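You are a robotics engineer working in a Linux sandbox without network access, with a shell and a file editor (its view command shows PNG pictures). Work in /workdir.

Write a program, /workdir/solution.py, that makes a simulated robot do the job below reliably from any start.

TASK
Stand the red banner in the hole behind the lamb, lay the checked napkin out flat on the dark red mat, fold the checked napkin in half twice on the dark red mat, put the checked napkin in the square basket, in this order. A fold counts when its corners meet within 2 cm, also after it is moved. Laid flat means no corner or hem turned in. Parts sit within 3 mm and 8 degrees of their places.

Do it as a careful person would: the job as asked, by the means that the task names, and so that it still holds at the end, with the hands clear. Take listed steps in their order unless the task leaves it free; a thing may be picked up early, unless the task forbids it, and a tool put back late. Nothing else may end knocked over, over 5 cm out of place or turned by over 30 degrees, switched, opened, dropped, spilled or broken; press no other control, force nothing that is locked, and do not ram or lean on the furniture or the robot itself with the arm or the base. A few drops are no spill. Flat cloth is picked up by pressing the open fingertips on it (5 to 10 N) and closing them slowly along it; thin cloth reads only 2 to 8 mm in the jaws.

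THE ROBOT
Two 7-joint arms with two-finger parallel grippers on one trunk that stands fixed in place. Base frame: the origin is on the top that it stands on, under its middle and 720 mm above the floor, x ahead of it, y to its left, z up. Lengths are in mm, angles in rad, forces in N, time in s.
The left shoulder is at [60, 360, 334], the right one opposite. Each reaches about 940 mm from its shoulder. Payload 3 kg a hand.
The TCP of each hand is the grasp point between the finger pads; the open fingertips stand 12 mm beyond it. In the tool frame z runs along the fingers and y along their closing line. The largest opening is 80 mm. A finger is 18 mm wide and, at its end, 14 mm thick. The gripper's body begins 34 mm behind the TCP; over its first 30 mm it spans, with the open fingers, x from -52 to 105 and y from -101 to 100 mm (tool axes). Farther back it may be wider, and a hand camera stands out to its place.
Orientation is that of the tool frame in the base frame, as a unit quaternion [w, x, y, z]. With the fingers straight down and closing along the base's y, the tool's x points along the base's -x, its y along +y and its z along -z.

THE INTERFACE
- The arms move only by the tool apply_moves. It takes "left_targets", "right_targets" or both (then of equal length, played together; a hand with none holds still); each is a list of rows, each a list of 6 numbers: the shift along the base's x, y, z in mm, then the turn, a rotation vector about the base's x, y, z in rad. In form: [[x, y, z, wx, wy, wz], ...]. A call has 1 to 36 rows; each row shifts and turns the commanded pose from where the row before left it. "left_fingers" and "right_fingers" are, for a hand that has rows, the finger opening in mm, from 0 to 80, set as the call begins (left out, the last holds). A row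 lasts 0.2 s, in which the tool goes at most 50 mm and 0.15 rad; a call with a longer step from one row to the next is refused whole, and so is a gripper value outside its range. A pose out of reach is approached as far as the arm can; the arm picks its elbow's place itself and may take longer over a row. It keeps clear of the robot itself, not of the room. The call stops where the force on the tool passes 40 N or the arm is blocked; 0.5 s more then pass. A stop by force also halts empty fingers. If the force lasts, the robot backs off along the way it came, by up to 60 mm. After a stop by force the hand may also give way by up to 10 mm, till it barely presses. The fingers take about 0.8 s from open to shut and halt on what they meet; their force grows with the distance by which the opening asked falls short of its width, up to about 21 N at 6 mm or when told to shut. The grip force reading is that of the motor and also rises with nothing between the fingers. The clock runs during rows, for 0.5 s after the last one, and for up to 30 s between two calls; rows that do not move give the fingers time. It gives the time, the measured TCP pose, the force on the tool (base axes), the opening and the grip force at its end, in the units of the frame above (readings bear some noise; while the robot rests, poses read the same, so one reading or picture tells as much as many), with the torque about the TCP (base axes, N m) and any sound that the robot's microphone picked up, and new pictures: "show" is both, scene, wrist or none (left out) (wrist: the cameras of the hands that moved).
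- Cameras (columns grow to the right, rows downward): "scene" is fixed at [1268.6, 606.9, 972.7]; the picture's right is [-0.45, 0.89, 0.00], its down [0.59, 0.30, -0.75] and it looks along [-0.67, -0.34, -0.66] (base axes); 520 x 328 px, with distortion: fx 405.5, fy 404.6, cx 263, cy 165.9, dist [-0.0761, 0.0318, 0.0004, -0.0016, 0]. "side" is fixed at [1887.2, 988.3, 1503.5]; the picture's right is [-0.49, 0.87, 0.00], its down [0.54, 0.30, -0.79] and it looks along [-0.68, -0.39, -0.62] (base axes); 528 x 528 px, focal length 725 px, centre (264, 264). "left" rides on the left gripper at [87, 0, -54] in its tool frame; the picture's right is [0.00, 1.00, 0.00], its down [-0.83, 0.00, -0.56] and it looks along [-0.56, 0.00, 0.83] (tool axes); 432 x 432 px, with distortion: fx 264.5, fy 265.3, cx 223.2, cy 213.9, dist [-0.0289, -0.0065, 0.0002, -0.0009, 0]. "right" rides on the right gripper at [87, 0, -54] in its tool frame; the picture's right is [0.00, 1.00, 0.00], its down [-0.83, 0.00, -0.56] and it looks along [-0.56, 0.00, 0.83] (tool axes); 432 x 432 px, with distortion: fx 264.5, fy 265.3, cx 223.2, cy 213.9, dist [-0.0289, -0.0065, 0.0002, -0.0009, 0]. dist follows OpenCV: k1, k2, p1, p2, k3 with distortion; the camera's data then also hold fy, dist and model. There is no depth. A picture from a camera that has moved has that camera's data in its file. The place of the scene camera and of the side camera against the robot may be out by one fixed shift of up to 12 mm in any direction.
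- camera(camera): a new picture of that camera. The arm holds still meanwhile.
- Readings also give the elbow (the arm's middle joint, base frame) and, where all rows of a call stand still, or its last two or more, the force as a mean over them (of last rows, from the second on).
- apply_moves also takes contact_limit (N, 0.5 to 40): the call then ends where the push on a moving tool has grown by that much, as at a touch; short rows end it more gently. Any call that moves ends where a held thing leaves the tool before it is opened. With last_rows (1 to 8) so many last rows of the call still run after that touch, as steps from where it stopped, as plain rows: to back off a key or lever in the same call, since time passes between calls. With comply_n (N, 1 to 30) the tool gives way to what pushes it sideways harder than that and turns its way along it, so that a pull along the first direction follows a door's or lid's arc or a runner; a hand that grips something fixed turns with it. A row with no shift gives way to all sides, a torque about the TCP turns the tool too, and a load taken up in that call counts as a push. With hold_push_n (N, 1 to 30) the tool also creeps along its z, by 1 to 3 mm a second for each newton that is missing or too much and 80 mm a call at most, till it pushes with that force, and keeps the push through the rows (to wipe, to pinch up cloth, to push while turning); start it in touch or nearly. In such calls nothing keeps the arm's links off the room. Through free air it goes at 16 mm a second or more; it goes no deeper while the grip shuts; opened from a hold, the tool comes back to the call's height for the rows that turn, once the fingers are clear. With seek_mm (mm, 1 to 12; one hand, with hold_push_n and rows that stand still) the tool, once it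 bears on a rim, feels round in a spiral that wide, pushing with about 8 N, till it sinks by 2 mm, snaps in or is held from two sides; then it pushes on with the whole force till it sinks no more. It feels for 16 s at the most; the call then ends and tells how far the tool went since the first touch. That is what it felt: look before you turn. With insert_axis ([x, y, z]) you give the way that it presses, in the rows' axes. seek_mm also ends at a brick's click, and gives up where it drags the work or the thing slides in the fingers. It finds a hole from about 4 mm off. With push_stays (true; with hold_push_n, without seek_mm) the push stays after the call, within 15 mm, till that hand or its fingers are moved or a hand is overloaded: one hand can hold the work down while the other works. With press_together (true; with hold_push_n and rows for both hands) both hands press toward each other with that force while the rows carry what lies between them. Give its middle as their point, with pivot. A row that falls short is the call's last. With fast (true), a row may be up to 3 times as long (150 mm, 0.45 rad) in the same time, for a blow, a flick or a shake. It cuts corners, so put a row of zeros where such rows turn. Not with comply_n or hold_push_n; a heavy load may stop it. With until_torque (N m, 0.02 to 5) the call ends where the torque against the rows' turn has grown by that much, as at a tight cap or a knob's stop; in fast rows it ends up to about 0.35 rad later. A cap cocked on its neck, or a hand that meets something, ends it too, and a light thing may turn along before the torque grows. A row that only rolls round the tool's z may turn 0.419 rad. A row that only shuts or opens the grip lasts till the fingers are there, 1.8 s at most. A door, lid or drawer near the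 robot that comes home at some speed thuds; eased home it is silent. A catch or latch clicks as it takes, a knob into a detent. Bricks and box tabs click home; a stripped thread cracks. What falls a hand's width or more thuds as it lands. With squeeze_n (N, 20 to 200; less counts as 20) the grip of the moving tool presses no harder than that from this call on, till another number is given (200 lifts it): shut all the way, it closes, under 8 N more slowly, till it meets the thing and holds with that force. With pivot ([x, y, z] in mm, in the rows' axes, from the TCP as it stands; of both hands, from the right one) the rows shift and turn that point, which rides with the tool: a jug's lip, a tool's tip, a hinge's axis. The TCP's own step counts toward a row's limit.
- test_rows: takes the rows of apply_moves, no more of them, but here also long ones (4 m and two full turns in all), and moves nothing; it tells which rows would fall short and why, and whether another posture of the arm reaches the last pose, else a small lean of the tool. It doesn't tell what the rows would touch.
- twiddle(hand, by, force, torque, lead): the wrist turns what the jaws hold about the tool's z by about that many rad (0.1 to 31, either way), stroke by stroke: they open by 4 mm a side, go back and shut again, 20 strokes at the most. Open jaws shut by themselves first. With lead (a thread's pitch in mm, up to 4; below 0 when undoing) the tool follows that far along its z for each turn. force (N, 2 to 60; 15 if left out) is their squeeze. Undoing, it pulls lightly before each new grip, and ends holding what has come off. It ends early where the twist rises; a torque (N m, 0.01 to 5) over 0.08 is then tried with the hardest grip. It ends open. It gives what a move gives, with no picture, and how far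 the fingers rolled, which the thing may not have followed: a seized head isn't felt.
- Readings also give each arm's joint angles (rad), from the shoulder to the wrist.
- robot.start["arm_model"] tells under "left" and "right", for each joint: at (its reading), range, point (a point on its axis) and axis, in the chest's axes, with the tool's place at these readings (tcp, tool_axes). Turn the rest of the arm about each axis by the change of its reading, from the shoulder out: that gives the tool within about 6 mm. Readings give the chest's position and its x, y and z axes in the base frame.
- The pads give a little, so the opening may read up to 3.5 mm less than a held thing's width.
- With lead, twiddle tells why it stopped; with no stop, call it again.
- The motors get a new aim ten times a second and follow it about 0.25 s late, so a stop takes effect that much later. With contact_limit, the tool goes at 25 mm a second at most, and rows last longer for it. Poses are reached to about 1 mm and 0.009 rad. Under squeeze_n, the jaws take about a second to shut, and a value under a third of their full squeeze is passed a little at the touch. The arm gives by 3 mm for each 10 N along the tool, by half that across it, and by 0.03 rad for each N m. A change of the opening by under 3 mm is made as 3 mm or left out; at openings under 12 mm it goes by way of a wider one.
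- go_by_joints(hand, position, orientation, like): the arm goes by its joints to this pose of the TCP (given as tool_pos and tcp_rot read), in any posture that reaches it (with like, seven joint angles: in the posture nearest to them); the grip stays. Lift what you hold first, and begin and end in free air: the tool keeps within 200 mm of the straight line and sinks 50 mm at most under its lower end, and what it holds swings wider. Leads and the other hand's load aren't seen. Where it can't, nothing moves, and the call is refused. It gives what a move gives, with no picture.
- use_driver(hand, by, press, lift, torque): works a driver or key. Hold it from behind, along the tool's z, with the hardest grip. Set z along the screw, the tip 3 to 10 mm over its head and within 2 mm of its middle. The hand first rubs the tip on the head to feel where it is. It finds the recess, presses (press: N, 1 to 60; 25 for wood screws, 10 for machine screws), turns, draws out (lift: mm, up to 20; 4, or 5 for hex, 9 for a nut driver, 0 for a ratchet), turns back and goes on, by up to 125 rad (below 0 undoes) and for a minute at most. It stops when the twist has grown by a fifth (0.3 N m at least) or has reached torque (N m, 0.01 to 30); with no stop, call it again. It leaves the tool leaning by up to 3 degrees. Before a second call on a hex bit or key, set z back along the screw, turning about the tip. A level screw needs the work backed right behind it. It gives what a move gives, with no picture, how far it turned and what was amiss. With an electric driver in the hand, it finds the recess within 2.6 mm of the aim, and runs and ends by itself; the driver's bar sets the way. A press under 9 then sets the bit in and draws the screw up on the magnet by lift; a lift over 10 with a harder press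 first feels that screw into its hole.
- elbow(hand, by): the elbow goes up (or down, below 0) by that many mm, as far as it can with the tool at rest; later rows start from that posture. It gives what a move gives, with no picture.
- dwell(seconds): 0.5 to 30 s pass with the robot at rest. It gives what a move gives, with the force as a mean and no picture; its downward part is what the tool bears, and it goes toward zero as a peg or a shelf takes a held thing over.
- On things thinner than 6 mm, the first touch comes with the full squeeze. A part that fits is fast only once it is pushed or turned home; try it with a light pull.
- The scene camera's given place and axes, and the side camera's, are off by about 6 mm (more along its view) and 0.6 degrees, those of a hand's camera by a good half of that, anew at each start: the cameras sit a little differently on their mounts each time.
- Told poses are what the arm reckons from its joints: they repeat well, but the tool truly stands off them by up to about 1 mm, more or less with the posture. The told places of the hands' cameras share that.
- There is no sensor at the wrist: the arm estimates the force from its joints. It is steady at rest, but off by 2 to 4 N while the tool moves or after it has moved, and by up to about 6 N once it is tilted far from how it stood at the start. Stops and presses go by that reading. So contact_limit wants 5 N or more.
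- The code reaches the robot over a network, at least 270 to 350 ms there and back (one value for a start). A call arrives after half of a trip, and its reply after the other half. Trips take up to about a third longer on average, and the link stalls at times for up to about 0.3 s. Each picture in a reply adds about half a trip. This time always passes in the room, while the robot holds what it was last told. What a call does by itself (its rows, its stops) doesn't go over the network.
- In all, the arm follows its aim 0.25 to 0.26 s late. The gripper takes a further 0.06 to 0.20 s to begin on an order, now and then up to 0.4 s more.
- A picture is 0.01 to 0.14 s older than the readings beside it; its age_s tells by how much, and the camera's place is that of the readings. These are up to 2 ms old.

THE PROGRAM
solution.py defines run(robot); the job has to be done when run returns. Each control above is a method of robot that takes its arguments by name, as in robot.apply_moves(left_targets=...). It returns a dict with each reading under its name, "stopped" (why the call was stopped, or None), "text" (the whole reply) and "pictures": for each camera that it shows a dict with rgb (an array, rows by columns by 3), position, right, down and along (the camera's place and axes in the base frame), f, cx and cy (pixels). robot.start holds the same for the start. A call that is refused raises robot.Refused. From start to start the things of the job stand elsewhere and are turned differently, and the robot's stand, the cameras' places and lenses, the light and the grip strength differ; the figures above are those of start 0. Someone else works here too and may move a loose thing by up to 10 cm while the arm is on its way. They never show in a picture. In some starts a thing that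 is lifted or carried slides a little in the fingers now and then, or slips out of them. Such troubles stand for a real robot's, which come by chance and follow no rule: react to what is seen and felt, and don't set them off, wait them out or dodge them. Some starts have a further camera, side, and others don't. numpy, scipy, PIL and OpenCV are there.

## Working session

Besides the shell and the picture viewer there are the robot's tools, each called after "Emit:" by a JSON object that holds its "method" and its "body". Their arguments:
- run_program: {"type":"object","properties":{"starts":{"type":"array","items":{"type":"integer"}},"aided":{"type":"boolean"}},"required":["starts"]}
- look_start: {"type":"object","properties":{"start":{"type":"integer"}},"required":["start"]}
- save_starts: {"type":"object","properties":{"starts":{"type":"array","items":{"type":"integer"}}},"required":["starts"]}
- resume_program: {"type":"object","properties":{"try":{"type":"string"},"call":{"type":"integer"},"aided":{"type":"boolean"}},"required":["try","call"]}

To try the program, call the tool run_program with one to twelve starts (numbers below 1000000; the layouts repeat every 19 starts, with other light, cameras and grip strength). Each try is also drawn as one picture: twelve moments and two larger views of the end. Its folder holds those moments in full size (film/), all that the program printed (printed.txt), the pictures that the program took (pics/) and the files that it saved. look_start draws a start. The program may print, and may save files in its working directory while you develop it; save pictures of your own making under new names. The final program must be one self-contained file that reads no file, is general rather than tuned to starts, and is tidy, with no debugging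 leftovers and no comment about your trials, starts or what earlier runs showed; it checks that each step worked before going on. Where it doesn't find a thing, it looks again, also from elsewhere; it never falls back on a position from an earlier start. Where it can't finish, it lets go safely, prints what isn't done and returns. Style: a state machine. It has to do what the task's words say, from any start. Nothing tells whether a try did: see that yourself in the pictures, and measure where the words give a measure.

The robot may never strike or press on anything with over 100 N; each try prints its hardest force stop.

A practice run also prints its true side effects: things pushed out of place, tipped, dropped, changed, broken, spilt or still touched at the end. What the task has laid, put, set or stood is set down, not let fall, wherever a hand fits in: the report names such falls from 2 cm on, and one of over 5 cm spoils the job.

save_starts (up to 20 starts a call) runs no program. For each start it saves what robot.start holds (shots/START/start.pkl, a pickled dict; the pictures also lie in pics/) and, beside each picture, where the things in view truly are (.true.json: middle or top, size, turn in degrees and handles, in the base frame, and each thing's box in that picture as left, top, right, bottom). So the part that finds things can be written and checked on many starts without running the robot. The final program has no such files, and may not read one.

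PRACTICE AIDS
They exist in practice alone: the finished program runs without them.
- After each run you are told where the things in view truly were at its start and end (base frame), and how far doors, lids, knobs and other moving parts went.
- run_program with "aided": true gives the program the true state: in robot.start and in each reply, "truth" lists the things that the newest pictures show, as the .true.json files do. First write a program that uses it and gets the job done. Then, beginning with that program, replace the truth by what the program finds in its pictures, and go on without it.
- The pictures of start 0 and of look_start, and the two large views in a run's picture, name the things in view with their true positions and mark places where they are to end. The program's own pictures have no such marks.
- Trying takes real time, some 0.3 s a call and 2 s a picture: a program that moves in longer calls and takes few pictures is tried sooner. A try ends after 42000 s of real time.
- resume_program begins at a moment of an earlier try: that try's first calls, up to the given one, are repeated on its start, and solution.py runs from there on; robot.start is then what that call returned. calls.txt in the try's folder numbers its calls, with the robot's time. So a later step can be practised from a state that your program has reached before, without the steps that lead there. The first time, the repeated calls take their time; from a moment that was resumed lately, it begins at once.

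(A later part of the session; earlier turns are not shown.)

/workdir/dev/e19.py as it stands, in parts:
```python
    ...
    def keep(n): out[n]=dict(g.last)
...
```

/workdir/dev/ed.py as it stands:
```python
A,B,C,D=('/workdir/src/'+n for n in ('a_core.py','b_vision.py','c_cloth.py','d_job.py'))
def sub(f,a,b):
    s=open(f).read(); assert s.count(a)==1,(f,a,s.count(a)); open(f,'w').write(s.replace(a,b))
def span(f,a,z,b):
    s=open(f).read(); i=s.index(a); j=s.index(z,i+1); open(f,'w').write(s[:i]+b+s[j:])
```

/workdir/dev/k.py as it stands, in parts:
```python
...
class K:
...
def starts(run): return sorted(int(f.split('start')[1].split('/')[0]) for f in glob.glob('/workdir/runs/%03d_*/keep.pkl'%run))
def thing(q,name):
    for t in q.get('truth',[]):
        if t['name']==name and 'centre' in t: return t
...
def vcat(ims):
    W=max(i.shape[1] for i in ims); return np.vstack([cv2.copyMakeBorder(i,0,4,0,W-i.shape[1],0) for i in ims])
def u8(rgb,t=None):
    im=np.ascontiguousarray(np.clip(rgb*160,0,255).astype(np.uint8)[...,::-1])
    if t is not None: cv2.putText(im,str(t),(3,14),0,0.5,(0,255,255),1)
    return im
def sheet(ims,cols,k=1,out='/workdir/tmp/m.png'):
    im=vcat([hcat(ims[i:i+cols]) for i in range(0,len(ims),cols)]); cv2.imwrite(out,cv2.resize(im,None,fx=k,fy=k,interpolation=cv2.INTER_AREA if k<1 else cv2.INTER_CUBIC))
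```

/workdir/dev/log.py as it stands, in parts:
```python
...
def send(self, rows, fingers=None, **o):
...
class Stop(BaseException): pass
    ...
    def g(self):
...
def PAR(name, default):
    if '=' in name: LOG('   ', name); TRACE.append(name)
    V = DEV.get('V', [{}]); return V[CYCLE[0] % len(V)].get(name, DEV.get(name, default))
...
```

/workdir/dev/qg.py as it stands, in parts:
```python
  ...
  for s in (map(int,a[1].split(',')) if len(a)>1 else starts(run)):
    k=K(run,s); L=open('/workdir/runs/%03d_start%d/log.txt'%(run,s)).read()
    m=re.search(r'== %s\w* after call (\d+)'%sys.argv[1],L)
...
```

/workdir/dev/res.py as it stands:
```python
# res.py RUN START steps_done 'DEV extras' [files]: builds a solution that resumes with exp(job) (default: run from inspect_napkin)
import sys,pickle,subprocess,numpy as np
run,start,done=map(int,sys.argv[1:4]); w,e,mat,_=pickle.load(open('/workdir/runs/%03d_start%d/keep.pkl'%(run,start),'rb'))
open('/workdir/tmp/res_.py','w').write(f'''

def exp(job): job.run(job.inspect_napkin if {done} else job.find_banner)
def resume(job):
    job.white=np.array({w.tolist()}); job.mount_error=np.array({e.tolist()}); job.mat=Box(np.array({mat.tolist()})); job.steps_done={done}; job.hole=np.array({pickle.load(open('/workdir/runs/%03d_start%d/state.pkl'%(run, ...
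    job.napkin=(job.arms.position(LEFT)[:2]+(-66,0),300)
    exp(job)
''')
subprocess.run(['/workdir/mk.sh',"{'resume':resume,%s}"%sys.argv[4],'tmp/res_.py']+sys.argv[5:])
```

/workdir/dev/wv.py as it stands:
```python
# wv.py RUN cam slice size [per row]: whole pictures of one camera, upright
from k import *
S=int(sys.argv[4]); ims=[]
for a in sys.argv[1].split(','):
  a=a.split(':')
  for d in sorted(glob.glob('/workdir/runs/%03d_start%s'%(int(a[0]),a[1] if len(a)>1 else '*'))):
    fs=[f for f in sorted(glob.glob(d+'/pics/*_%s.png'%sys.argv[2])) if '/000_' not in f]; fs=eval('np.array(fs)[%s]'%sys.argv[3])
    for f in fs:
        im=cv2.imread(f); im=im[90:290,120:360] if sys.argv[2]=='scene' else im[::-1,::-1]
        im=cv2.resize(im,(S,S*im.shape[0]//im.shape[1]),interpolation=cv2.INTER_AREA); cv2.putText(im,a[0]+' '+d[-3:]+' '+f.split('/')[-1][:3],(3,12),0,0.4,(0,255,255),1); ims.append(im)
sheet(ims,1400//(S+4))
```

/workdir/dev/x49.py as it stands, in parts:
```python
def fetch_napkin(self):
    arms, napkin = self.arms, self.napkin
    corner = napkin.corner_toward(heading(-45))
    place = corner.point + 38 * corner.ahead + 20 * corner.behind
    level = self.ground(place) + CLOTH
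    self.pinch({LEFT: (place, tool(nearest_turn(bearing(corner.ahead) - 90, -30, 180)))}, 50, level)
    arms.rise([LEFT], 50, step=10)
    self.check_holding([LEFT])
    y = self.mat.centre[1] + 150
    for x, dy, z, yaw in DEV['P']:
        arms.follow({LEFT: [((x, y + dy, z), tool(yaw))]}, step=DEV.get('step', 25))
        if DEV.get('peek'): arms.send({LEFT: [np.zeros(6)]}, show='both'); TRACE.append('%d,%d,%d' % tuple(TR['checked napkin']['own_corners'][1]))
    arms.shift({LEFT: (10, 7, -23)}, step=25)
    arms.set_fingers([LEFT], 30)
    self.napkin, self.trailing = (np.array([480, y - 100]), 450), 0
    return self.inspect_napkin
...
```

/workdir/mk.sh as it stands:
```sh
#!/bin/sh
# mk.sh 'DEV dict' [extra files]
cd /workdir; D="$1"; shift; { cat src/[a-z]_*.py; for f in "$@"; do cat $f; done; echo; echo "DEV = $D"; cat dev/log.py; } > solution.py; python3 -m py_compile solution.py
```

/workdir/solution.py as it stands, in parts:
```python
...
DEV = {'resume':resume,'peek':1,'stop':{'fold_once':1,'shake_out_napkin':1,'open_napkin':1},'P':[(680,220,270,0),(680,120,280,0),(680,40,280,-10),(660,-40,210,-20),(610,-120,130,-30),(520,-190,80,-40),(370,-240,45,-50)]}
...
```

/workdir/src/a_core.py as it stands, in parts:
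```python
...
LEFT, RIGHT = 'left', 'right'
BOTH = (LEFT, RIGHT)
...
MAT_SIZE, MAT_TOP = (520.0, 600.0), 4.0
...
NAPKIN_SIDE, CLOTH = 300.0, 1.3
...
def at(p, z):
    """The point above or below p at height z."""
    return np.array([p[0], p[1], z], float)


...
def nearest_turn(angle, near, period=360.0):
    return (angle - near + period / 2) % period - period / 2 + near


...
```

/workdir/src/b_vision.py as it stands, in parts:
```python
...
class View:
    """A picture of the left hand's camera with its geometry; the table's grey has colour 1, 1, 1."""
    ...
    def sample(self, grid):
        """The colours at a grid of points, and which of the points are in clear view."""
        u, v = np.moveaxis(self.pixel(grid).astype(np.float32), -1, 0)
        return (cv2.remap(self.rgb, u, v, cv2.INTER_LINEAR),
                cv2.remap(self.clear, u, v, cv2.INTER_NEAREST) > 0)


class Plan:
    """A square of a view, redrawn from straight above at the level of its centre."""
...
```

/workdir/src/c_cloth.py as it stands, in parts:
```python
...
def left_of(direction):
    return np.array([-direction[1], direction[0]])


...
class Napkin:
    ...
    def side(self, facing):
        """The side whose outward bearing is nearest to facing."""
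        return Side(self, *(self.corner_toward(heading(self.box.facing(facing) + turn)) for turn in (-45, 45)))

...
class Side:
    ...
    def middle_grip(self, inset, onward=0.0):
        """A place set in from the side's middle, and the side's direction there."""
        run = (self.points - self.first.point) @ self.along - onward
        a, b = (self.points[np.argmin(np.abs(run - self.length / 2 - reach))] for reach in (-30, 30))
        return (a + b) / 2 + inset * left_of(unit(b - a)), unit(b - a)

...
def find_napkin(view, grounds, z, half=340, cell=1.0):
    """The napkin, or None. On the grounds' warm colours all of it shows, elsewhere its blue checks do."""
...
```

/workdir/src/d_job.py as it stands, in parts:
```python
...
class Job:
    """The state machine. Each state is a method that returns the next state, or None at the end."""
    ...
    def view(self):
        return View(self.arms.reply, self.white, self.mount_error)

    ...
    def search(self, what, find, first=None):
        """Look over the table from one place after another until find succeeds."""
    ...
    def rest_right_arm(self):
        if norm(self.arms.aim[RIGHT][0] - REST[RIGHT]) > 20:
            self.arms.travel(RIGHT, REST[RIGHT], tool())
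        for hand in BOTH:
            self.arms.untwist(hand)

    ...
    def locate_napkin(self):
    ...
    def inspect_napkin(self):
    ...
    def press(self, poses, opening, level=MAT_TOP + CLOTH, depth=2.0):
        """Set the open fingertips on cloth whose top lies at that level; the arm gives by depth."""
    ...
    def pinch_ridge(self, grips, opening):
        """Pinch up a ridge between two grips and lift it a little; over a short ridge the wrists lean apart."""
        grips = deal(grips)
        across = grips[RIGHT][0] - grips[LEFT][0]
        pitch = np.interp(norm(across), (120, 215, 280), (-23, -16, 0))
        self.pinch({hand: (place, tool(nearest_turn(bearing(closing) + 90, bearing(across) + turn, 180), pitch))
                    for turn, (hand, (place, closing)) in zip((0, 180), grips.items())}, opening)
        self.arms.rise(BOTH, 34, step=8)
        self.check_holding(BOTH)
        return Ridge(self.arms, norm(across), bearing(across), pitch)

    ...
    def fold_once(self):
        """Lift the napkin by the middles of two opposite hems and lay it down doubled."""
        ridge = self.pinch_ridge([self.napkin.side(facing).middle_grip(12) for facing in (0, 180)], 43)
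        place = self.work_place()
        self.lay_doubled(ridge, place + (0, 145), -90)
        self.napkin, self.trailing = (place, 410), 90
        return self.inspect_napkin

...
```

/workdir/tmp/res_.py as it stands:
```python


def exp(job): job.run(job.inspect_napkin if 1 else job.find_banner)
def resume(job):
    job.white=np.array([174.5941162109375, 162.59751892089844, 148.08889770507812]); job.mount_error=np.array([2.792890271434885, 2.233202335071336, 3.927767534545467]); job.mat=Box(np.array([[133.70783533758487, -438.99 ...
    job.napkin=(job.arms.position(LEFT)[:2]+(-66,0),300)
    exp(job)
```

Emit:
{"method": "resume_program", "body": {"try": "137_start244", "call": 24, "aided": true}}

```text
start 244: the program ran to its end; ended at 120 s after 23 calls; force stops 0; side effects: none; picture: runs/143_start244/film.png
truly, at the start (base frame, mm): plaster lamb middle [229.0, 228.0, 40.0], turned -163.0 degrees; easter banner middle [341.0, 224.0, 73.0], turned -95.0 degrees; checked napkin middle [599.0, 322.0, 11.0], its own corners [[504.0, 440.0, 1.0], [507.0, 224.0, 1.0], [690.0, 192.0, 1.0], [683.0, 427.0, 1.0]], 48% lying open; dark red mat top [404.0, -149.0, 4.0], turned -91.0 degrees; square basket top [361.0, 413.0, 5.0], turned -90.0 degrees; square basket middle [361.0, 413.0, 15.0], turned -90.0 degrees; dye bowl middle [290.0, 750.0, 80.0], turned 0.0 degrees; white egg middle [546.0, 742.0, 71.0], turned 0.0 degrees; white egg middle [494.0, 794.0, 71.0], turned 0.0 degrees; dark red mat middle [404.0, -149.0, 2.0], turned -91.0 degrees; boiled egg tray middle [520.0, 820.0, 50.0], turned 90.0 degrees; white egg middle [546.0, 846.0, 71.0], turned 0.0 degrees; banner block middle [343.0, 251.0, 12.0], turned -95.0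 degrees
truly, at the end (base frame, mm): plaster lamb middle [228.0, 228.0, 40.0], turned -163.0 degrees; easter banner middle [294.0, 227.0, 71.0], turned -33.0 degrees; checked napkin middle [476.0, -138.0, 11.0], its own corners [[548.0, 61.0, 5.0], [546.0, -176.0, 5.0], [381.0, -280.0, 5.0], [580.0, -175.0, 5.0]], 50% lying open; dark red mat top [404.0, -149.0, 4.0], turned -91.0 degrees; square basket top [361.0, 413.0, 5.0], turned -90.0 degrees; small t-shirt middle [369.0, -584.0, 52.0], its own corners (two of the hem, then the upper outer ends) [[479.0, -559.0, 55.0], [476.0, -634.0, 49.0], [397.0, -651.0, 51.0], [400.0, -521.0, 52.0]], the middle of its top edge [480.0, -582.0, 51.0], 29% lying open; folded t-shirt middle [376.0, -582.0, 31.0], turned -89.0 degrees; folded t-shirt middle [387.0, -589.0, 10.0], turned -91.0 degrees; dark red mat middle [404.0, -149.0, 2.0], turned -91.0 degrees
[0.48] 704,201,28 704,97,38 701,7,38 680,-46,1 678,-46,1 658,-82,5 548,-175,5 fetc [0.50] t=119 real 108
```

```bash
cd /workdir/dev; python3 iv.py 143 250
```

```text
(no output)
```

View /workdir/tmp/m.png

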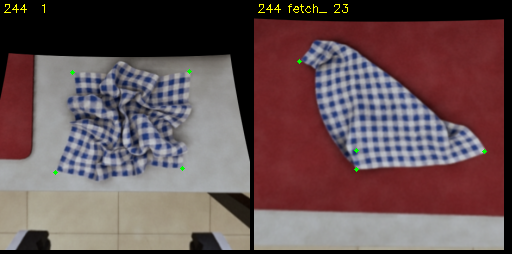

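```bash
cd /workdir/dev; cat > ph2.py <<'E'
from k import *
import re
def phase(v,p,along,inw,z=5.3):
    s=np.arange(-37.5,37.5,0.5); g=p+s[:,None,None]*along+np.arange(-6,13.)[None,:,None]*inw
    rgb,_=v.sample(np.dstack([g,np.full(g.shape[:2],z)])); r=rgb[...,0].mean(1)
    c=((r-r.mean())*np.hanning(len(s))*np.exp(2j*np.pi*s/18.75)).sum()
    return np.angle(c)/2/np.pi*18.75  # where the bright stripe's centre is
out=[]
for d in sorted(glob.glob('/workdir/runs/*_start*')):
    n=int(d.split('/')[-1][:3]); s=int(d.split('start')[1])
    if n not in (106,112,130,134,136,137): continue
    L=open(d+'/log.txt').read(); m=re.search(r'== fold_once after call (\d+)',L)
    if not m: continue
    k=K(n,s); c=int(m[1]); b=L[m.end():]
    q=[q for nn,st,q in k.keep if nn<=c][-1]; v=View(q,k.white,k.err); N=find_napkin(v,[k.mat],5.3)
    o=[]
    for f in (0,180):
        p,al=N.side(f).middle_grip(12); y=al*np.sign(al[1]); o.append(nearest_turn(phase(v,p,y,left_of(al))+4.7,0,18.75))
    h=re.search(r'3-0 (\S+) 2-1 (\S+)',b); j=re.search(r'l \[[^\]]*1(?:69|70|71)\.\d\].*?w([\d.]+).*?w([\d.]+)',b)
    out.append('%d %+.1f %+.1f %s %s'%(s,*o,j and j[1]+','+j[2],h and h[1]+h[2]))
for i in range(0,len(out),2): print(' | '.join(out[i:i+2]))
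E
python3 ph2.py
```

```text
196 +5.9 +9.1 2.5,2.0 (-7,-7,0)(-6,-2,-1) | 197 +6.0 -7.7 2.4,2.4 (-7,-6,0)(-7,0,-11)
198 +6.6 -7.6 2.0,2.3 (-8,-5,0)(-5,-2,-4) | 199 +6.9 +8.4 2.1,2.1 (-7,-8,0)(-1,-7,-1)
200 +6.4 -8.9 2.2,1.8 (-6,-8,0)(-5,-3,-8) | 201 +6.1 +9.2 2.0,2.0 (-11,-4,0)(-4,-5,0)
202 +5.8 -9.2 1.9,2.2 (-8,-6,0)(-4,-5,-4) | 203 +6.1 -8.7 1.8,1.8 (-19,-14,0)(-1,-9,1)
204 +6.0 -8.4 1.9,1.9 (-9,-7,0)(-4,-3,0) | 205 +6.3 -9.2 1.8,1.8 (-7,-8,0)(-6,-3,-9)
206 +5.6 -8.7 2.4,2.2 (-7,-7,0)(-4,-2,0) | 207 +6.5 +9.2 1.8,1.8 (-9,-7,0)(-4,-5,-5)
208 +6.1 -8.4 1.9,1.9 (-9,-7,0)(-5,-2,-7) | 209 +6.1 -8.0 2.0,1.7 (-3,-16,0)(-5,-2,-4)
210 +6.3 -7.4 1.9,2.3 (-17,14,0)(-18,-6,1) | 211 +5.9 -8.6 2.2,1.9 (-9,-5,0)(-4,-5,0)
212 +6.1 -9.0 1.9,1.8 (-3,-13,0)(-9,1,-18) | 213 +6.3 -8.9 2.0,2.0 (-8,-7,0)(-8,-1,-11)
214 +5.9 -8.9 2.0,2.2 (-9,-7,0)(-10,-1,-6) | 215 +6.5 -8.3 1.9,1.9 (-7,-7,0)(-3,-2,-3)
222 +6.0 -8.2 1.8,1.8 (-7,-8,0)(-5,-4,0) | 223 +6.4 -8.3 1.9,1.9 (-8,-7,0)(-3,-4,-1)
224 +5.4 +8.9 2.2,1.6 (-30,38,0)(-26,-1,-1) | 225 +6.0 -7.4 1.9,1.9 (-7,-7,0)(-3,-4,-1)
226 +6.4 -7.9 2.0,2.0 (-8,-7,0)(-5,-5,-1) | 227 +6.1 -8.4 2.0,2.2 (-9,-7,0)(-3,-5,-2)
228 +6.1 -9.0 1.9,2.2 (-7,-7,0)(-5,-3,-8) | 229 +6.4 -8.5 2.2,2.2 (-7,-7,0)(-6,-1,-7)
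230 +5.2 -7.9 1.9,1.9 (14,8,0)(9,5,0) | 231 +5.3 -9.1 2.1,2.1 (14,8,0)(10,5,-1)
232 +5.5 -8.9 2.4,2.4 (15,7,0)(13,3,-10) | 233 +6.1 -8.3 2.4,2.0 (14,7,0)(9,2,-2)
234 +6.8 +9.1 2.2,2.2 (16,6,0)(8,9,-1) | 235 +5.4 +9.3 2.0,2.3 (19,6,0)(10,7,-3)
236 +6.4 -8.9 1.8,2.4 (-8,-6,0)(-7,-4,-7) | 237 +7.3 -7.6 2.0,2.0 (-5,-9,0)(-4,-5,0)
238 +5.9 -8.2 2.0,2.2 (-8,-7,0)(-5,-2,0) | 239 +5.4 +8.9 2.0,2.4 (-9,-7,0)(-5,-2,-12)
240 +6.2 -8.5 2.0,2.0 (-9,-5,0)(-3,-6,-1) | 241 +6.0 -7.7 2.2,2.2 (-7,-7,0)(-18,12,-28)
242 +6.7 -7.7 1.9,1.9 (-5,-7,0)(-2,-3,-1) | 243 +6.9 -8.1 1.8,2.1 (-6,-6,0)(-4,-4,0)
244 +5.9 -8.2 2.0,2.0 (-5,-8,0)(-13,8,-18) | 245 +5.3 -8.1 2.1,1.8 (-8,-8,0)(-2,-4,0)
246 +7.0 -8.0 2.1,2.1 (-7,-6,0)(-2,-4,0) | 247 +5.2 +8.7 1.8,2.1 (-5,-8,0)(-5,-4,-10)
248 +4.5 -8.7 2.2,2.0 (-32,-27,11)(-5,-7,-12) | 249 +6.0 -7.8 1.9,1.9 (-8,-7,0)(-4,-6,-1)
250 +5.5 -7.8 2.0,2.0 (-7,-8,0)(-3,-3,0)
```

```bash
cd /workdir/dev; cat > f1.py <<'E'
# f1.py RUN:starts ... : flat napkin before, and strip after, the first fold_once
from k import *
import re
ims=[]
for a in sys.argv[1:]:
  a=a.split(':'); run=int(a[0])
  for s in (map(int,a[1].split(',')) if len(a)>1 else starts(run)):
    k=K(run,s); L=open('/workdir/runs/%03d_start%d/log.txt'%(run,s)).read()
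    m=re.search(r'== fold_once after call (\d+)',L); c=int(m[1]); col=[]
    print(s,*[re.sub(r' j\S+|\.\d(?=[,\]])','',l)[6:] for l in L[m.end():].split('\n')[3:7] if re.search(r', 1\d\.\d\] F',l)])
    for q,cut in (([q for n,st,q in k.keep if n<=c][-1],0),([q for n,st,q in k.keep if n>c][0],80)):
        v=View(q,k.white,k.err); t=thing(q,'checked napkin'); N=find_napkin(v,[k.mat],5.3); P=Plan(v,at(N.box.centre,6),172,1); im=u8(P.rgb*0.9)
        for p in np.array(t['own_corners'])[:,:2]: cv2.circle(im,tuple(((p-P.low)).astype(int).tolist()),2,(0,255,0),-1)
        im=im[cut:344-cut].copy(); cv2.putText(im,'%d'%s,(3,14),0,0.5,(0,255,255),1); col.append(im)
    ims.append(vcat(col))
sheet(ims,4)
E
python3 f1.py 112:210,209 130:224 106:203
```

```text
210 t191 l [347, -47, 17] F[-1, 0, 2] w42.9 | r [621, -33, 17] F[-2, 0, 4] w43.1  t198 l [348, -47, 17] F[-1, -1, 7] w1.9 | r [621, -32, 18] F[-2, 0, 6] w2.5 
209 t190 l [346, -50, 18] F[0, 3, 8] w42.3 | r [621, -30, 17] F[0, 0, 4] w42.7  t194 l [347, -51, 18] F[0, 0, 8] w2.0 | r [621, -31, 17] F[1, -1, 4] w0.0 
224 t182 l [352, -44, 17] F[0, 1, 2] w43.0 | r [623, -32, 17] F[-1, -1, 4] w43.4  t188 l [352, -44, 17] F[1, 0, 3] w2.2 | r [623, -32, 17] F[-1, 0, 3] w1.6 
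203 t190 l [347, -56, 18] F[-3, 0, 1] w43.0 | r [620, -47, 17] F[0, -2, 5] w43.0  t193 l [348, -56, 18] F[-6, -1, 6] w1.8 | r [619, -47, 17] F[2, 1, 3] w1.8 
```

View /workdir/tmp/m.png

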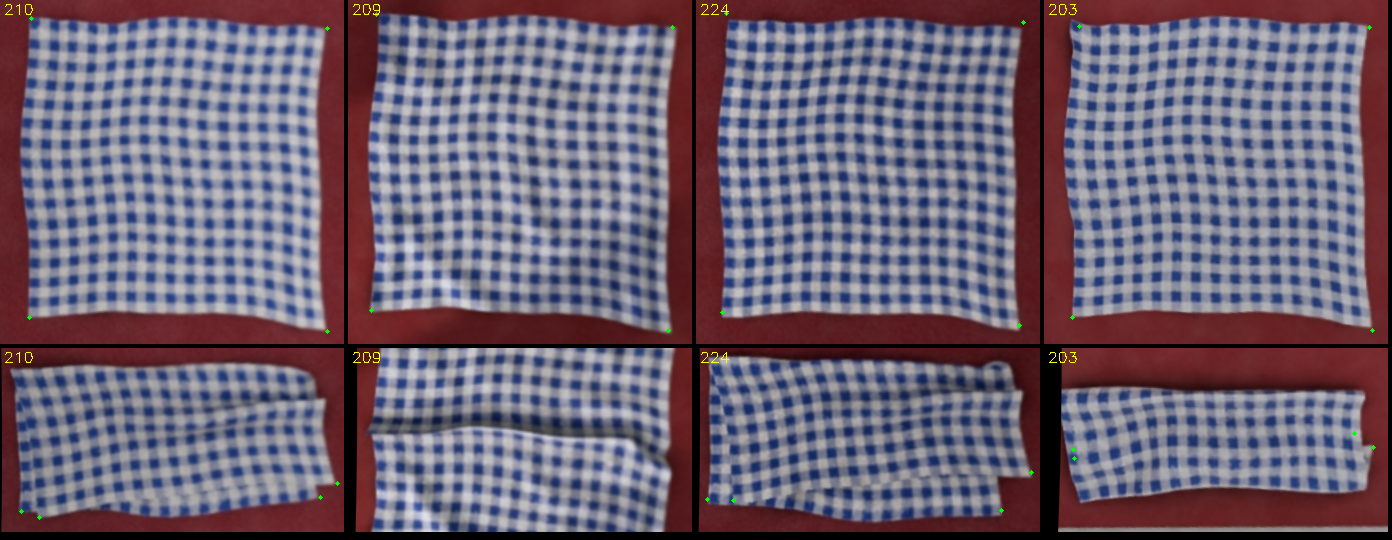

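```bash
cd /workdir/dev; cat > pz.py <<'E'
# pz.py STATE FIRST: height and force at each pinch of that state
import glob,re,sys
out=[]
for d in sorted(glob.glob('/workdir/runs/*_start*')):
    n=int(d.split('/')[-1][:3]); s=int(d.split('start')[1])
    if n<int(sys.argv[2]) or n in (123,134): continue
    try: L=open(d+'/log.txt').read()
    except: continue
    if '== survey' not in L: continue
    m=re.search(r'== %s after call'%sys.argv[1],L)
    if not m: continue
    b=L[m.end():]; R=re.findall(r'l \[[^\]]*, (\S+)\] F\[.*?, .*?, (.*?)\] w(\S+).*r \[[^\]]*, (\S+)\] F\[.*?, .*?, (.*?)\] w(\S+)',b)[:4]
    R=[[float(x) for x in r] for r in R]; h=re.search(r'3-0 (\S+) 2-1 (\S+)',b)
    if not h or len(R)<4: continue
    c=eval(h[1]); bad=abs(c[0]+7)+abs(c[1]+7)>8
    out.append('%s%d %.1f,%.1f/%d %.1f,%.1f/%d w%.1f'%('*' if bad else ' ',s,R[1][0],R[2][0],R[1][1]-R[0][1],R[1][3],R[2][3],R[1][4]-R[0][4],R[2][5]))
for i in range(0,len(out),4): print(' |'.join(out[i:i+4]))
E
python3 pz.py fold_once 106
```

```text
 196 18.0,17.8/6 18.1,18.1/5 w2.0 | 197 18.0,18.0/4 18.1,18.2/3 w2.4 | 198 17.5,17.6/5 17.7,17.7/3 w2.3 | 199 18.7,18.8/19 17.7,17.7/6 w2.1
 200 17.7,17.7/2 17.0,17.0/3 w1.8 | 201 18.6,18.4/5 16.9,16.9/3 w2.0 | 202 17.8,17.9/3 17.9,18.1/6 w2.2 |*203 18.1,18.1/1 17.6,17.6/5 w1.8
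 204 18.2,18.2/1 18.6,18.6/5 w1.9 | 205 18.1,18.1/6 17.9,18.0/7 w1.8 | 206 17.6,17.5/4 18.0,18.0/6 w2.2 | 207 17.8,17.6/3 17.7,17.7/5 w1.8
 208 17.8,18.0/3 17.8,17.9/6 w1.9 |*209 18.4,18.5/8 17.7,17.5/3 w0.0 |*210 17.6,17.4/2 17.9,18.1/3 w2.5 | 211 17.9,17.9/6 18.1,18.1/6 w1.9
*212 17.7,17.8/16 18.0,18.1/1 w3.1 | 213 18.0,18.1/25 18.0,17.9/5 w2.0 | 214 17.8,18.0/5 17.8,17.9/5 w2.2 | 215 18.0,18.1/7 17.9,17.9/5 w1.9
 222 17.7,17.6/9 18.4,18.4/5 w1.8 | 223 17.7,17.6/1 17.7,17.6/5 w1.9 |*224 17.0,17.1/2 17.7,17.8/4 w1.6 | 225 18.1,18.1/5 17.8,17.8/2 w1.9
 226 17.5,17.5/4 17.5,17.5/4 w2.0 | 227 18.0,17.9/1 17.6,17.6/6 w2.2 | 228 18.0,18.0/7 18.3,18.3/6 w2.2 | 229 17.0,17.0/2 18.3,18.4/8 w2.2
 236 17.6,17.7/4 17.5,17.5/3 w2.4 | 237 17.7,17.7/4 17.6,17.6/6 w2.0 | 238 18.1,18.1/10 18.2,18.1/5 w2.2 | 239 17.9,18.0/6 18.0,17.9/3 w2.4
 240 18.2,18.2/9 17.8,17.9/6 w2.0 | 241 18.0,17.9/2 18.1,18.0/3 w2.5 | 242 17.9,17.8/4 17.7,17.7/3 w1.9 | 243 17.8,17.8/6 17.9,17.9/6 w2.1
 244 18.0,18.0/11 17.7,17.8/4 w2.0 | 245 17.3,17.4/10 17.9,17.9/7 w1.8 | 246 17.7,17.7/2 17.8,17.8/3 w2.1 | 247 18.0,18.1/5 17.7,18.0/5 w2.1
*248 17.4,17.4/4 18.5,18.5/5 w3.1 | 249 17.3,17.2/5 18.1,18.0/5 w1.9 | 250 17.6,17.8/5 18.0,18.0/5 w2.0
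```

```bash
cd /workdir; grep -h "== fold_once" runs/130_start224/log.txt runs/112_start210/log.txt runs/137_start248/log.txt runs/112_start209/log.txt runs/112_start212/log.txt; cat > dev/x50.py <<'E'

def exp(self):
    self.rest_right_arm(); self.napkin = find_napkin(self.view(), [self.mat], MAT_TOP + CLOTH) if LEFT in self.arms.reply['pictures'] else self.locate_napkin(); self.fold_once(); self.inspect_napkin()
E
python3 dev/res.py 130 224 2 "'pics':['fold_once']" dev/x50.py; grep -n "" runs/130_start224/calls.txt | sed -n 54,60p | cut -c1-150
```

```text
== fold_once after call 55
== fold_once after call 125
== fold_once after call 55
== fold_once after call 57
== fold_once after call 55
== fold_once after call 94
== fold_once after call 59
54:54 161.8 s apply_moves
55:55 166.4 s apply_moves
56:56 169.5 s apply_moves
57:57 176.4 s apply_moves
58:58 178.4 s apply_moves
59:59 181.6 s apply_moves
60:60 188.5 s apply_moves
```

Emit:
{"method": "resume_program", "body": {"try": "130_start224", "call": 55, "aided": true}}

```text
start 224: the program ran to its end; ended at 224 s after 15 calls; force stops 0; side effects: none; picture: runs/144_start224/film.png
truly, at the start (base frame, mm): plaster lamb middle [286.0, 211.0, 40.0], turned -159.0 degrees; easter banner middle [460.0, 209.0, 73.0], turned -105.0 degrees; checked napkin middle [599.0, 322.0, 11.0], its own corners [[504.0, 440.0, 1.0], [507.0, 224.0, 1.0], [690.0, 192.0, 1.0], [683.0, 427.0, 1.0]], 48% lying open; dark red mat top [432.0, -155.0, 4.0], turned -90.0 degrees; square basket top [361.0, 413.0, 5.0], turned -90.0 degrees; square basket middle [361.0, 413.0, 15.0], turned -90.0 degrees; banner block middle [467.0, 235.0, 12.0], turned -105.0 degrees; dark red mat middle [432.0,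 -155.0, 2.0], turned -90.0 degrees; white egg middle [546.0, 742.0, 71.0], turned 0.0 degrees; dye bowl middle [290.0, 750.0, 80.0], turned 0.0 degrees
truly, at the end (base frame, mm): plaster lamb middle [286.0, 212.0, 40.0], turned -158.0 degrees; easter banner middle [353.0, 219.0, 71.0], turned -21.0 degrees; checked napkin middle [466.0, -56.0, 7.0], its own corners [[635.0, -5.0, 5.0], [337.0, 22.0, 5.0], [305.0, -1.0, 5.0], [605.0, 25.0, 6.0]], 52% lying open; dark red mat top [432.0, -155.0, 4.0], turned -90.0 degrees; square basket top [361.0, 413.0, 5.0], turned -90.0 degrees; small t-shirt middle [369.0, -584.0, 52.0], its own corners (two of the hem, then the upper outer ends) [[479.0, -559.0, 55.0], [476.0, -634.0, 49.0], [397.0, -651.0, 51.0], [400.0, -521.0, 52.0]], the middle of its top edge [480.0, -582.0, 51.0], 29% lying open; folded t-shirt middle [376.0, -582.0, 31.0], turned -89.0 degrees; dark red mat middle [432.0, -155.0, 2.0], turned -90.0 degrees; folded t-shirt middle [387.0, -589.0, 10.0], turned -91.0 degrees; banner block middle [467.0, 234.0, 12.0], turned -105.0 degrees
raceback (most recent call last):
  File "solution.py", line 1438, in run
    if 'resume' in DEV: DEV['resume'](job)
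                        ~~~~~~~~~~~~~^^^^^
  File "solution.py", line 1359, in resume
    exp(job)
    ~~~^^^^^
  File "solution.py", line 1362, in exp
    self.rest_right_arm(); self.napkin = find_napkin(self.view(), [self.mat], MAT_TOP + CLOTH) if LEFT in self.arms.reply['pictures'] else self.locate_napkin(); self.fold_once(); self.inspect_napkin()
                                                                                                                                                                                   ~~~~~~~~~~~~~~~~~~~^^
  File "solution.py", line 1417, in g
    try: return f(self)
                ~^^^^^^
  File "solution.py", line 1002, in inspect_napkin
    last = self.history[-2]
           ~~~~~~~~~~~~^^^^
IndexError: list index out of range

fold [0.52/39,42] t=224 real 109
```

```bash
cd /workdir/dev; python3 wv.py 144 right 2:7 270
```

```text
(no output)
```

View /workdir/tmp/m.png

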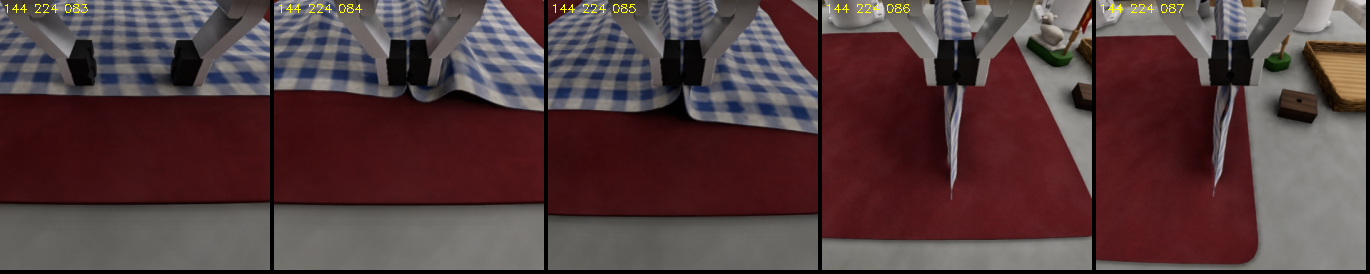

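```bash
cd /workdir/dev; cat > e34.py <<'E'
from ed import *
sub(D,"""in zip((0, 180), grips.items())}, opening)""","""in zip((0, 180), grips.items())}, opening, depth=PAR('dp', 2.0))""")
E
PYTHONPATH=. python3 e34.py; cd ..; sed -i "s/^    job.napkin=(job/    job.history*=2; job.napkin=(job/" dev/res.py; python3 dev/res.py 130 224 2 "'pics':['fold_once'],'dp':3.2" dev/x50.py
```

```text
(no output)
```

Emit:
{"method": "resume_program", "body": {"try": "130_start224", "call": 55, "aided": true}}

```text
start 224: the program ran to its end; ended at 222 s after 14 calls; force stops 0; side effects: none; picture: runs/145_start224/film.png
truly, at the start (base frame, mm): plaster lamb middle [286.0, 211.0, 40.0], turned -159.0 degrees; easter banner middle [460.0, 209.0, 73.0], turned -105.0 degrees; checked napkin middle [599.0, 322.0, 11.0], its own corners [[504.0, 440.0, 1.0], [507.0, 224.0, 1.0], [690.0, 192.0, 1.0], [683.0, 427.0, 1.0]], 48% lying open; dark red mat top [432.0, -155.0, 4.0], turned -90.0 degrees; square basket top [361.0, 413.0, 5.0], turned -90.0 degrees; square basket middle [361.0, 413.0, 15.0], turned -90.0 degrees; banner block middle [467.0, 235.0, 12.0], turned -105.0 degrees; dark red mat middle [432.0, -155.0, 2.0], turned -90.0 degrees; white egg middle [546.0, 742.0, 71.0], turned 0.0 degrees; dye bowl middle [290.0, 750.0, 80.0], turned 0.0 degrees
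truly, at the end (base frame, mm): plaster lamb middle [286.0, 212.0, 40.0], turned -158.0 degrees; easter banner middle [353.0, 219.0, 71.0], turned -21.0 degrees; checked napkin middle [474.0, -50.0, 7.0], its own corners [[649.0, -13.0, 5.0], [352.0, 21.0, 6.0], [311.0, 19.0, 5.0], [611.0, 33.0, 6.0]], 57% lying open; dark red mat top [432.0, -155.0, 4.0], turned -90.0 degrees; small t-shirt middle [369.0, -584.0, 52.0], its own corners (two of the hem, then the upper outer ends) [[479.0, -559.0, 55.0], [476.0, -634.0, 49.0], [397.0, -651.0, 51.0], [400.0, -521.0, 52.0]], the middle of its top edge [480.0, -582.0, 51.0], 29% lying open; folded t-shirt middle [376.0, -582.0, 31.0], turned -89.0 degrees; dark red mat middle [432.0, -155.0, 2.0], turned -90.0 degrees; folded t-shirt middle [387.0, -589.0, 10.0], turned -91.0 degrees; banner block middle [467.0, 234.0, 12.0], turned -105.0 degrees
fold [0.57] t=222 real 101
```

```bash
cd /workdir/dev; sed -n 4,8p ../runs/145_start224/log.txt | grep '#'; python3 wv.py 145 right 2:5 250
```

```text
  #2 t177 r [623.2, -32.1, 201.0] F[0, 0, 0] w43.4 j-0.1 
```

View /workdir/tmp/m.png

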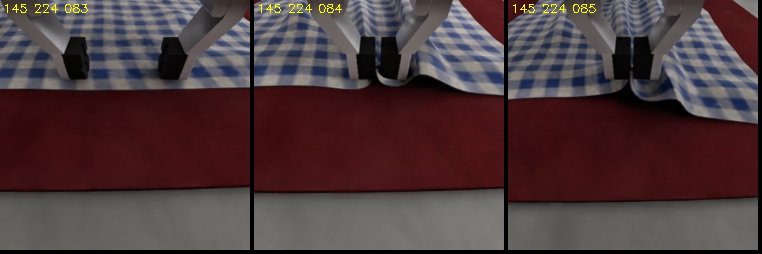

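```bash
cd /workdir/dev; grep '#' ../runs/145_start224/log.txt | sed -n 3,7p; python3 - <<'E'
from k import *
k=K(145,224)
for n,st,q in k.keep[2:6]:
    print(n,[ (Rotation.from_quat(np.roll(q[h+'_tcp_rot'],-1)).as_matrix()[2,:2]*1000).round() for h in BOTH],[q[h+'_wrist_torque'] for h in BOTH])
d='/workdir/runs/145_start224/pics/'
sheet([cv2.imread(d+f)[::-1,::-1][:230] for f in ('083_right.png','084_right.png','085_right.png','083_left.png','084_left.png','085_left.png')]+[cv2.resize(cv2.imread(d+f)[150:230,140:290],(432,230),interpolation=cv2.INTER_CUBIC) for f in ('084_scene.png','085_scene.png','086_scene.png')],3)
E
```

```text
  #3 t179 l [352.2, -43.5, 50.6] F[0, 0, -1] w43.0 j0.2 | r [623.6, -32.7, 51.5] F[1, 0, 0] w43.4 j-0.0 
  #4 t183 l [352.9, -43.3, 16.8] F[-4, 2, 9] w43.0 j0.2 | r [624.5, -31.0, 17.8] F[-2, 0, 6] w43.4 j-0.0 
  #5 t190 l [353.9, -43.4, 16.9] F[2, -1, 3] w2.5 j0.2 | r [624.0, -30.8, 17.8] F[-3, 1, 6] w3.2 j-0.0 
  #6 t192 l [352.4, -42.5, 34.0] F[0, 0, -1] w1.6 j0.2 | r [623.5, -31.3, 33.3] F[0, -1, 0] w1.6 j-0.1 
  #7 t195 l [352.2, -42.9, 170.3] F[3, 1, -3] w1.6 j0.4 | r [623.7, -31.7, 169.9] F[0, -1, 0] w1.6 j-0.1 
3 [array([-34.,  -1.]), array([-34.,   4.])] [[0.1, 0.08, -0.11], [0.02, -0.01, -0.04]]
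4 [array([-34.,   1.]), array([-30.,   2.])] [[0.06, -0.06, 0.14], [-0.04, -0.08, 0.01]]
5 [array([-34.,  -3.]), array([-32.,  -2.])] [[-0.07, 0.01, -0.07], [-0.2, 0.06, -0.04]]
6 [array([-34.,  -1.]), array([-36.,   0.])] [[0.07, 0.02, -0.2], [0.06, 0.17, -0.07]]
```

View /workdir/tmp/m.png

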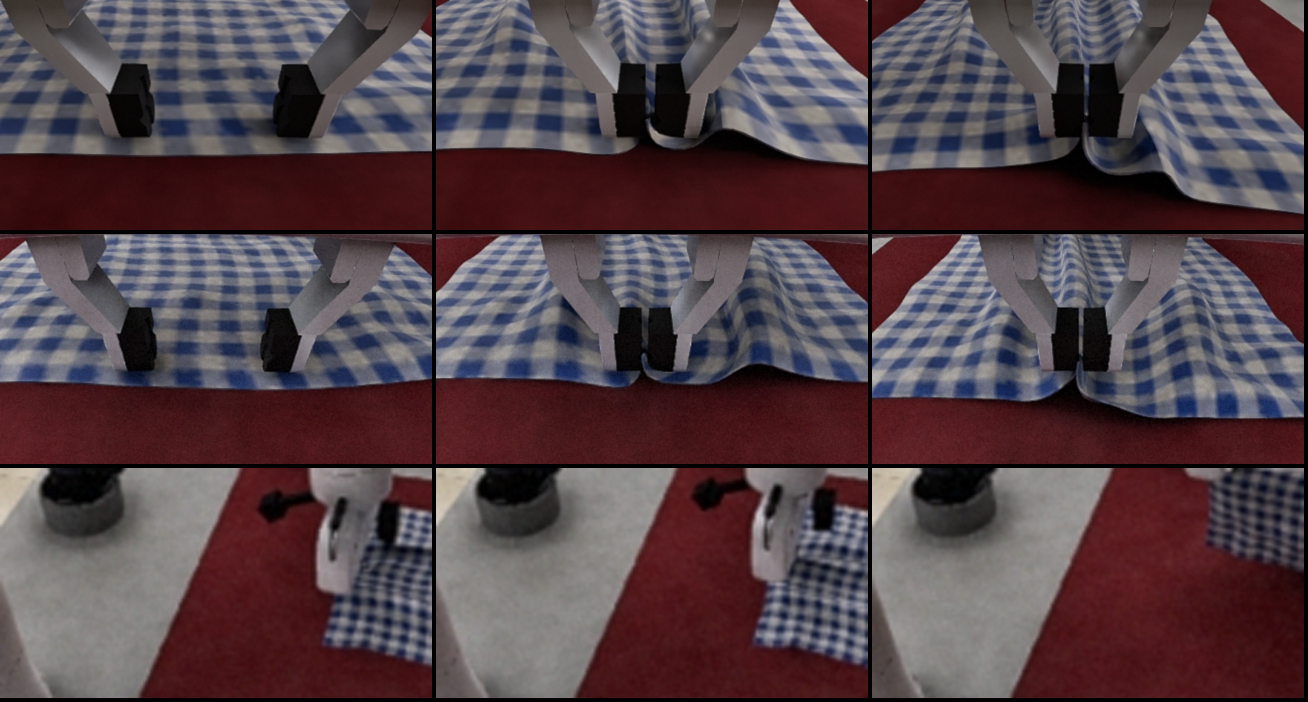

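```bash
cd /workdir; cat > dev/x51.py <<'E'

def pinch(self, poses, opening, level=MAT_TOP + CLOTH, depth=2.0):
    self.press(poses, opening, level, depth)
    for w in DEV['W']: self.arms.send({h: [[0.02 * (-1) ** i, 0, 0, 0, 0, 0] for i in range(4)] for h in poses}, w, show='wrist')
    raise Stop
Job.pinch = pinch
E
python3 dev/res.py 130 224 2 "'W':[43,39,33,25,15]" dev/x50.py dev/x51.py; cat > dev/wz.py <<'E'
# wz.py RUN slice size: both wrist cameras near the fingers
from k import *
S=int(sys.argv[3]); ims=[]
for r in sys.argv[1].split(','):
  for d in sorted(glob.glob('/workdir/runs/%03d_start*'%int(r))):
    for cam in (sys.argv[4:] or ('right','left')):
        fs=[f for f in sorted(glob.glob(d+'/pics/*_%s.png'%cam)) if '/000_' not in f]; fs=eval('np.array(fs)[%s]'%sys.argv[2])
        ims+=[cv2.resize(cv2.imread(f)[::-1,::-1][20:200,40:400],(S,S//2),interpolation=cv2.INTER_AREA) for f in fs]
sheet(ims,len(fs)*max(1,1400//(S+4)//len(fs)))
E
```

```text
(no output)
```

Emit:
{"method": "resume_program", "body": {"try": "130_start224", "call": 55}}

```text
start 224: the program ran to its end; ended at 192 s after 9 calls; force stops 0; side effects: checked napkin is still touched; picture: runs/146_start224/film.png
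truly, at the start (base frame, mm): plaster lamb middle [286.0, 211.0, 40.0], turned -159.0 degrees; easter banner middle [460.0, 209.0, 73.0], turned -105.0 degrees; checked napkin middle [599.0, 322.0, 11.0], its own corners [[504.0, 440.0, 1.0], [507.0, 224.0, 1.0], [690.0, 192.0, 1.0], [683.0, 427.0, 1.0]], 48% lying open; dark red mat top [432.0, -155.0, 4.0], turned -90.0 degrees; square basket top [361.0, 413.0, 5.0], turned -90.0 degrees; square basket middle [361.0, 413.0, 15.0], turned -90.0 degrees; banner block middle [467.0, 235.0, 12.0], turned -105.0 degrees; dark red mat middle [432.0, -155.0, 2.0], turned -90.0 degrees; white egg middle [546.0, 742.0, 71.0], turned 0.0 degrees; dye bowl middle [290.0, 750.0, 80.0], turned 0.0 degrees
truly, at the end (base frame, mm): plaster lamb middle [286.0, 212.0, 40.0], turned -158.0 degrees; easter banner middle [353.0, 219.0, 71.0], turned -21.0 degrees; checked napkin middle [492.0, -48.0, 6.0], its own corners [[645.0, 97.0, 5.0], [343.0, 88.0, 5.0], [346.0, -185.0, 5.0], [646.0, -177.0, 5.0]], 94% lying open; dark red mat top [432.0, -155.0, 4.0], turned -90.0 degrees; square basket top [361.0, 413.0, 5.0], turned -90.0 degrees; dark red mat middle [432.0, -155.0, 2.0], turned -90.0 degrees; banner block middle [467.0, 234.0, 12.0], turned -105.0 degrees
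fold t=192 real 47
```

```bash
cd /workdir/dev; python3 wz.py 146 -5: 280
```

```text
(no output)
```

View /workdir/tmp/m.png

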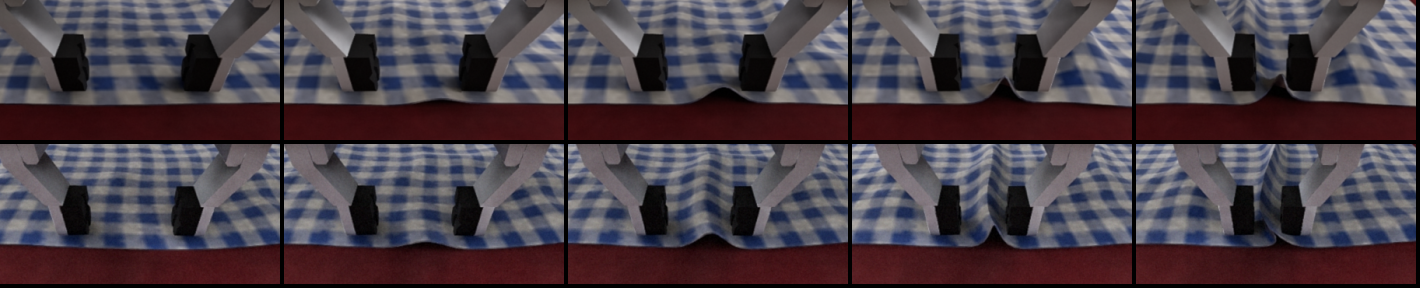

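```bash
cd /workdir/dev; python3 - <<'E'
from k import *
import json
d='/workdir/runs/146_start224/pics/'
ims=[]
for cam in ('right','left'):
    fs=sorted(glob.glob(d+'*_%s.png'%cam))
    ims+=[cv2.resize(cv2.imread(f)[::-1,::-1][30:175,110:320],None,fx=2.2,fy=2.2,interpolation=cv2.INTER_CUBIC) for f in (fs[-5],fs[-3],fs[-2])]
sheet([np.clip(i*1.5,0,255).astype(np.uint8) for i in ims],3)
E
```

```text
(no output)
```

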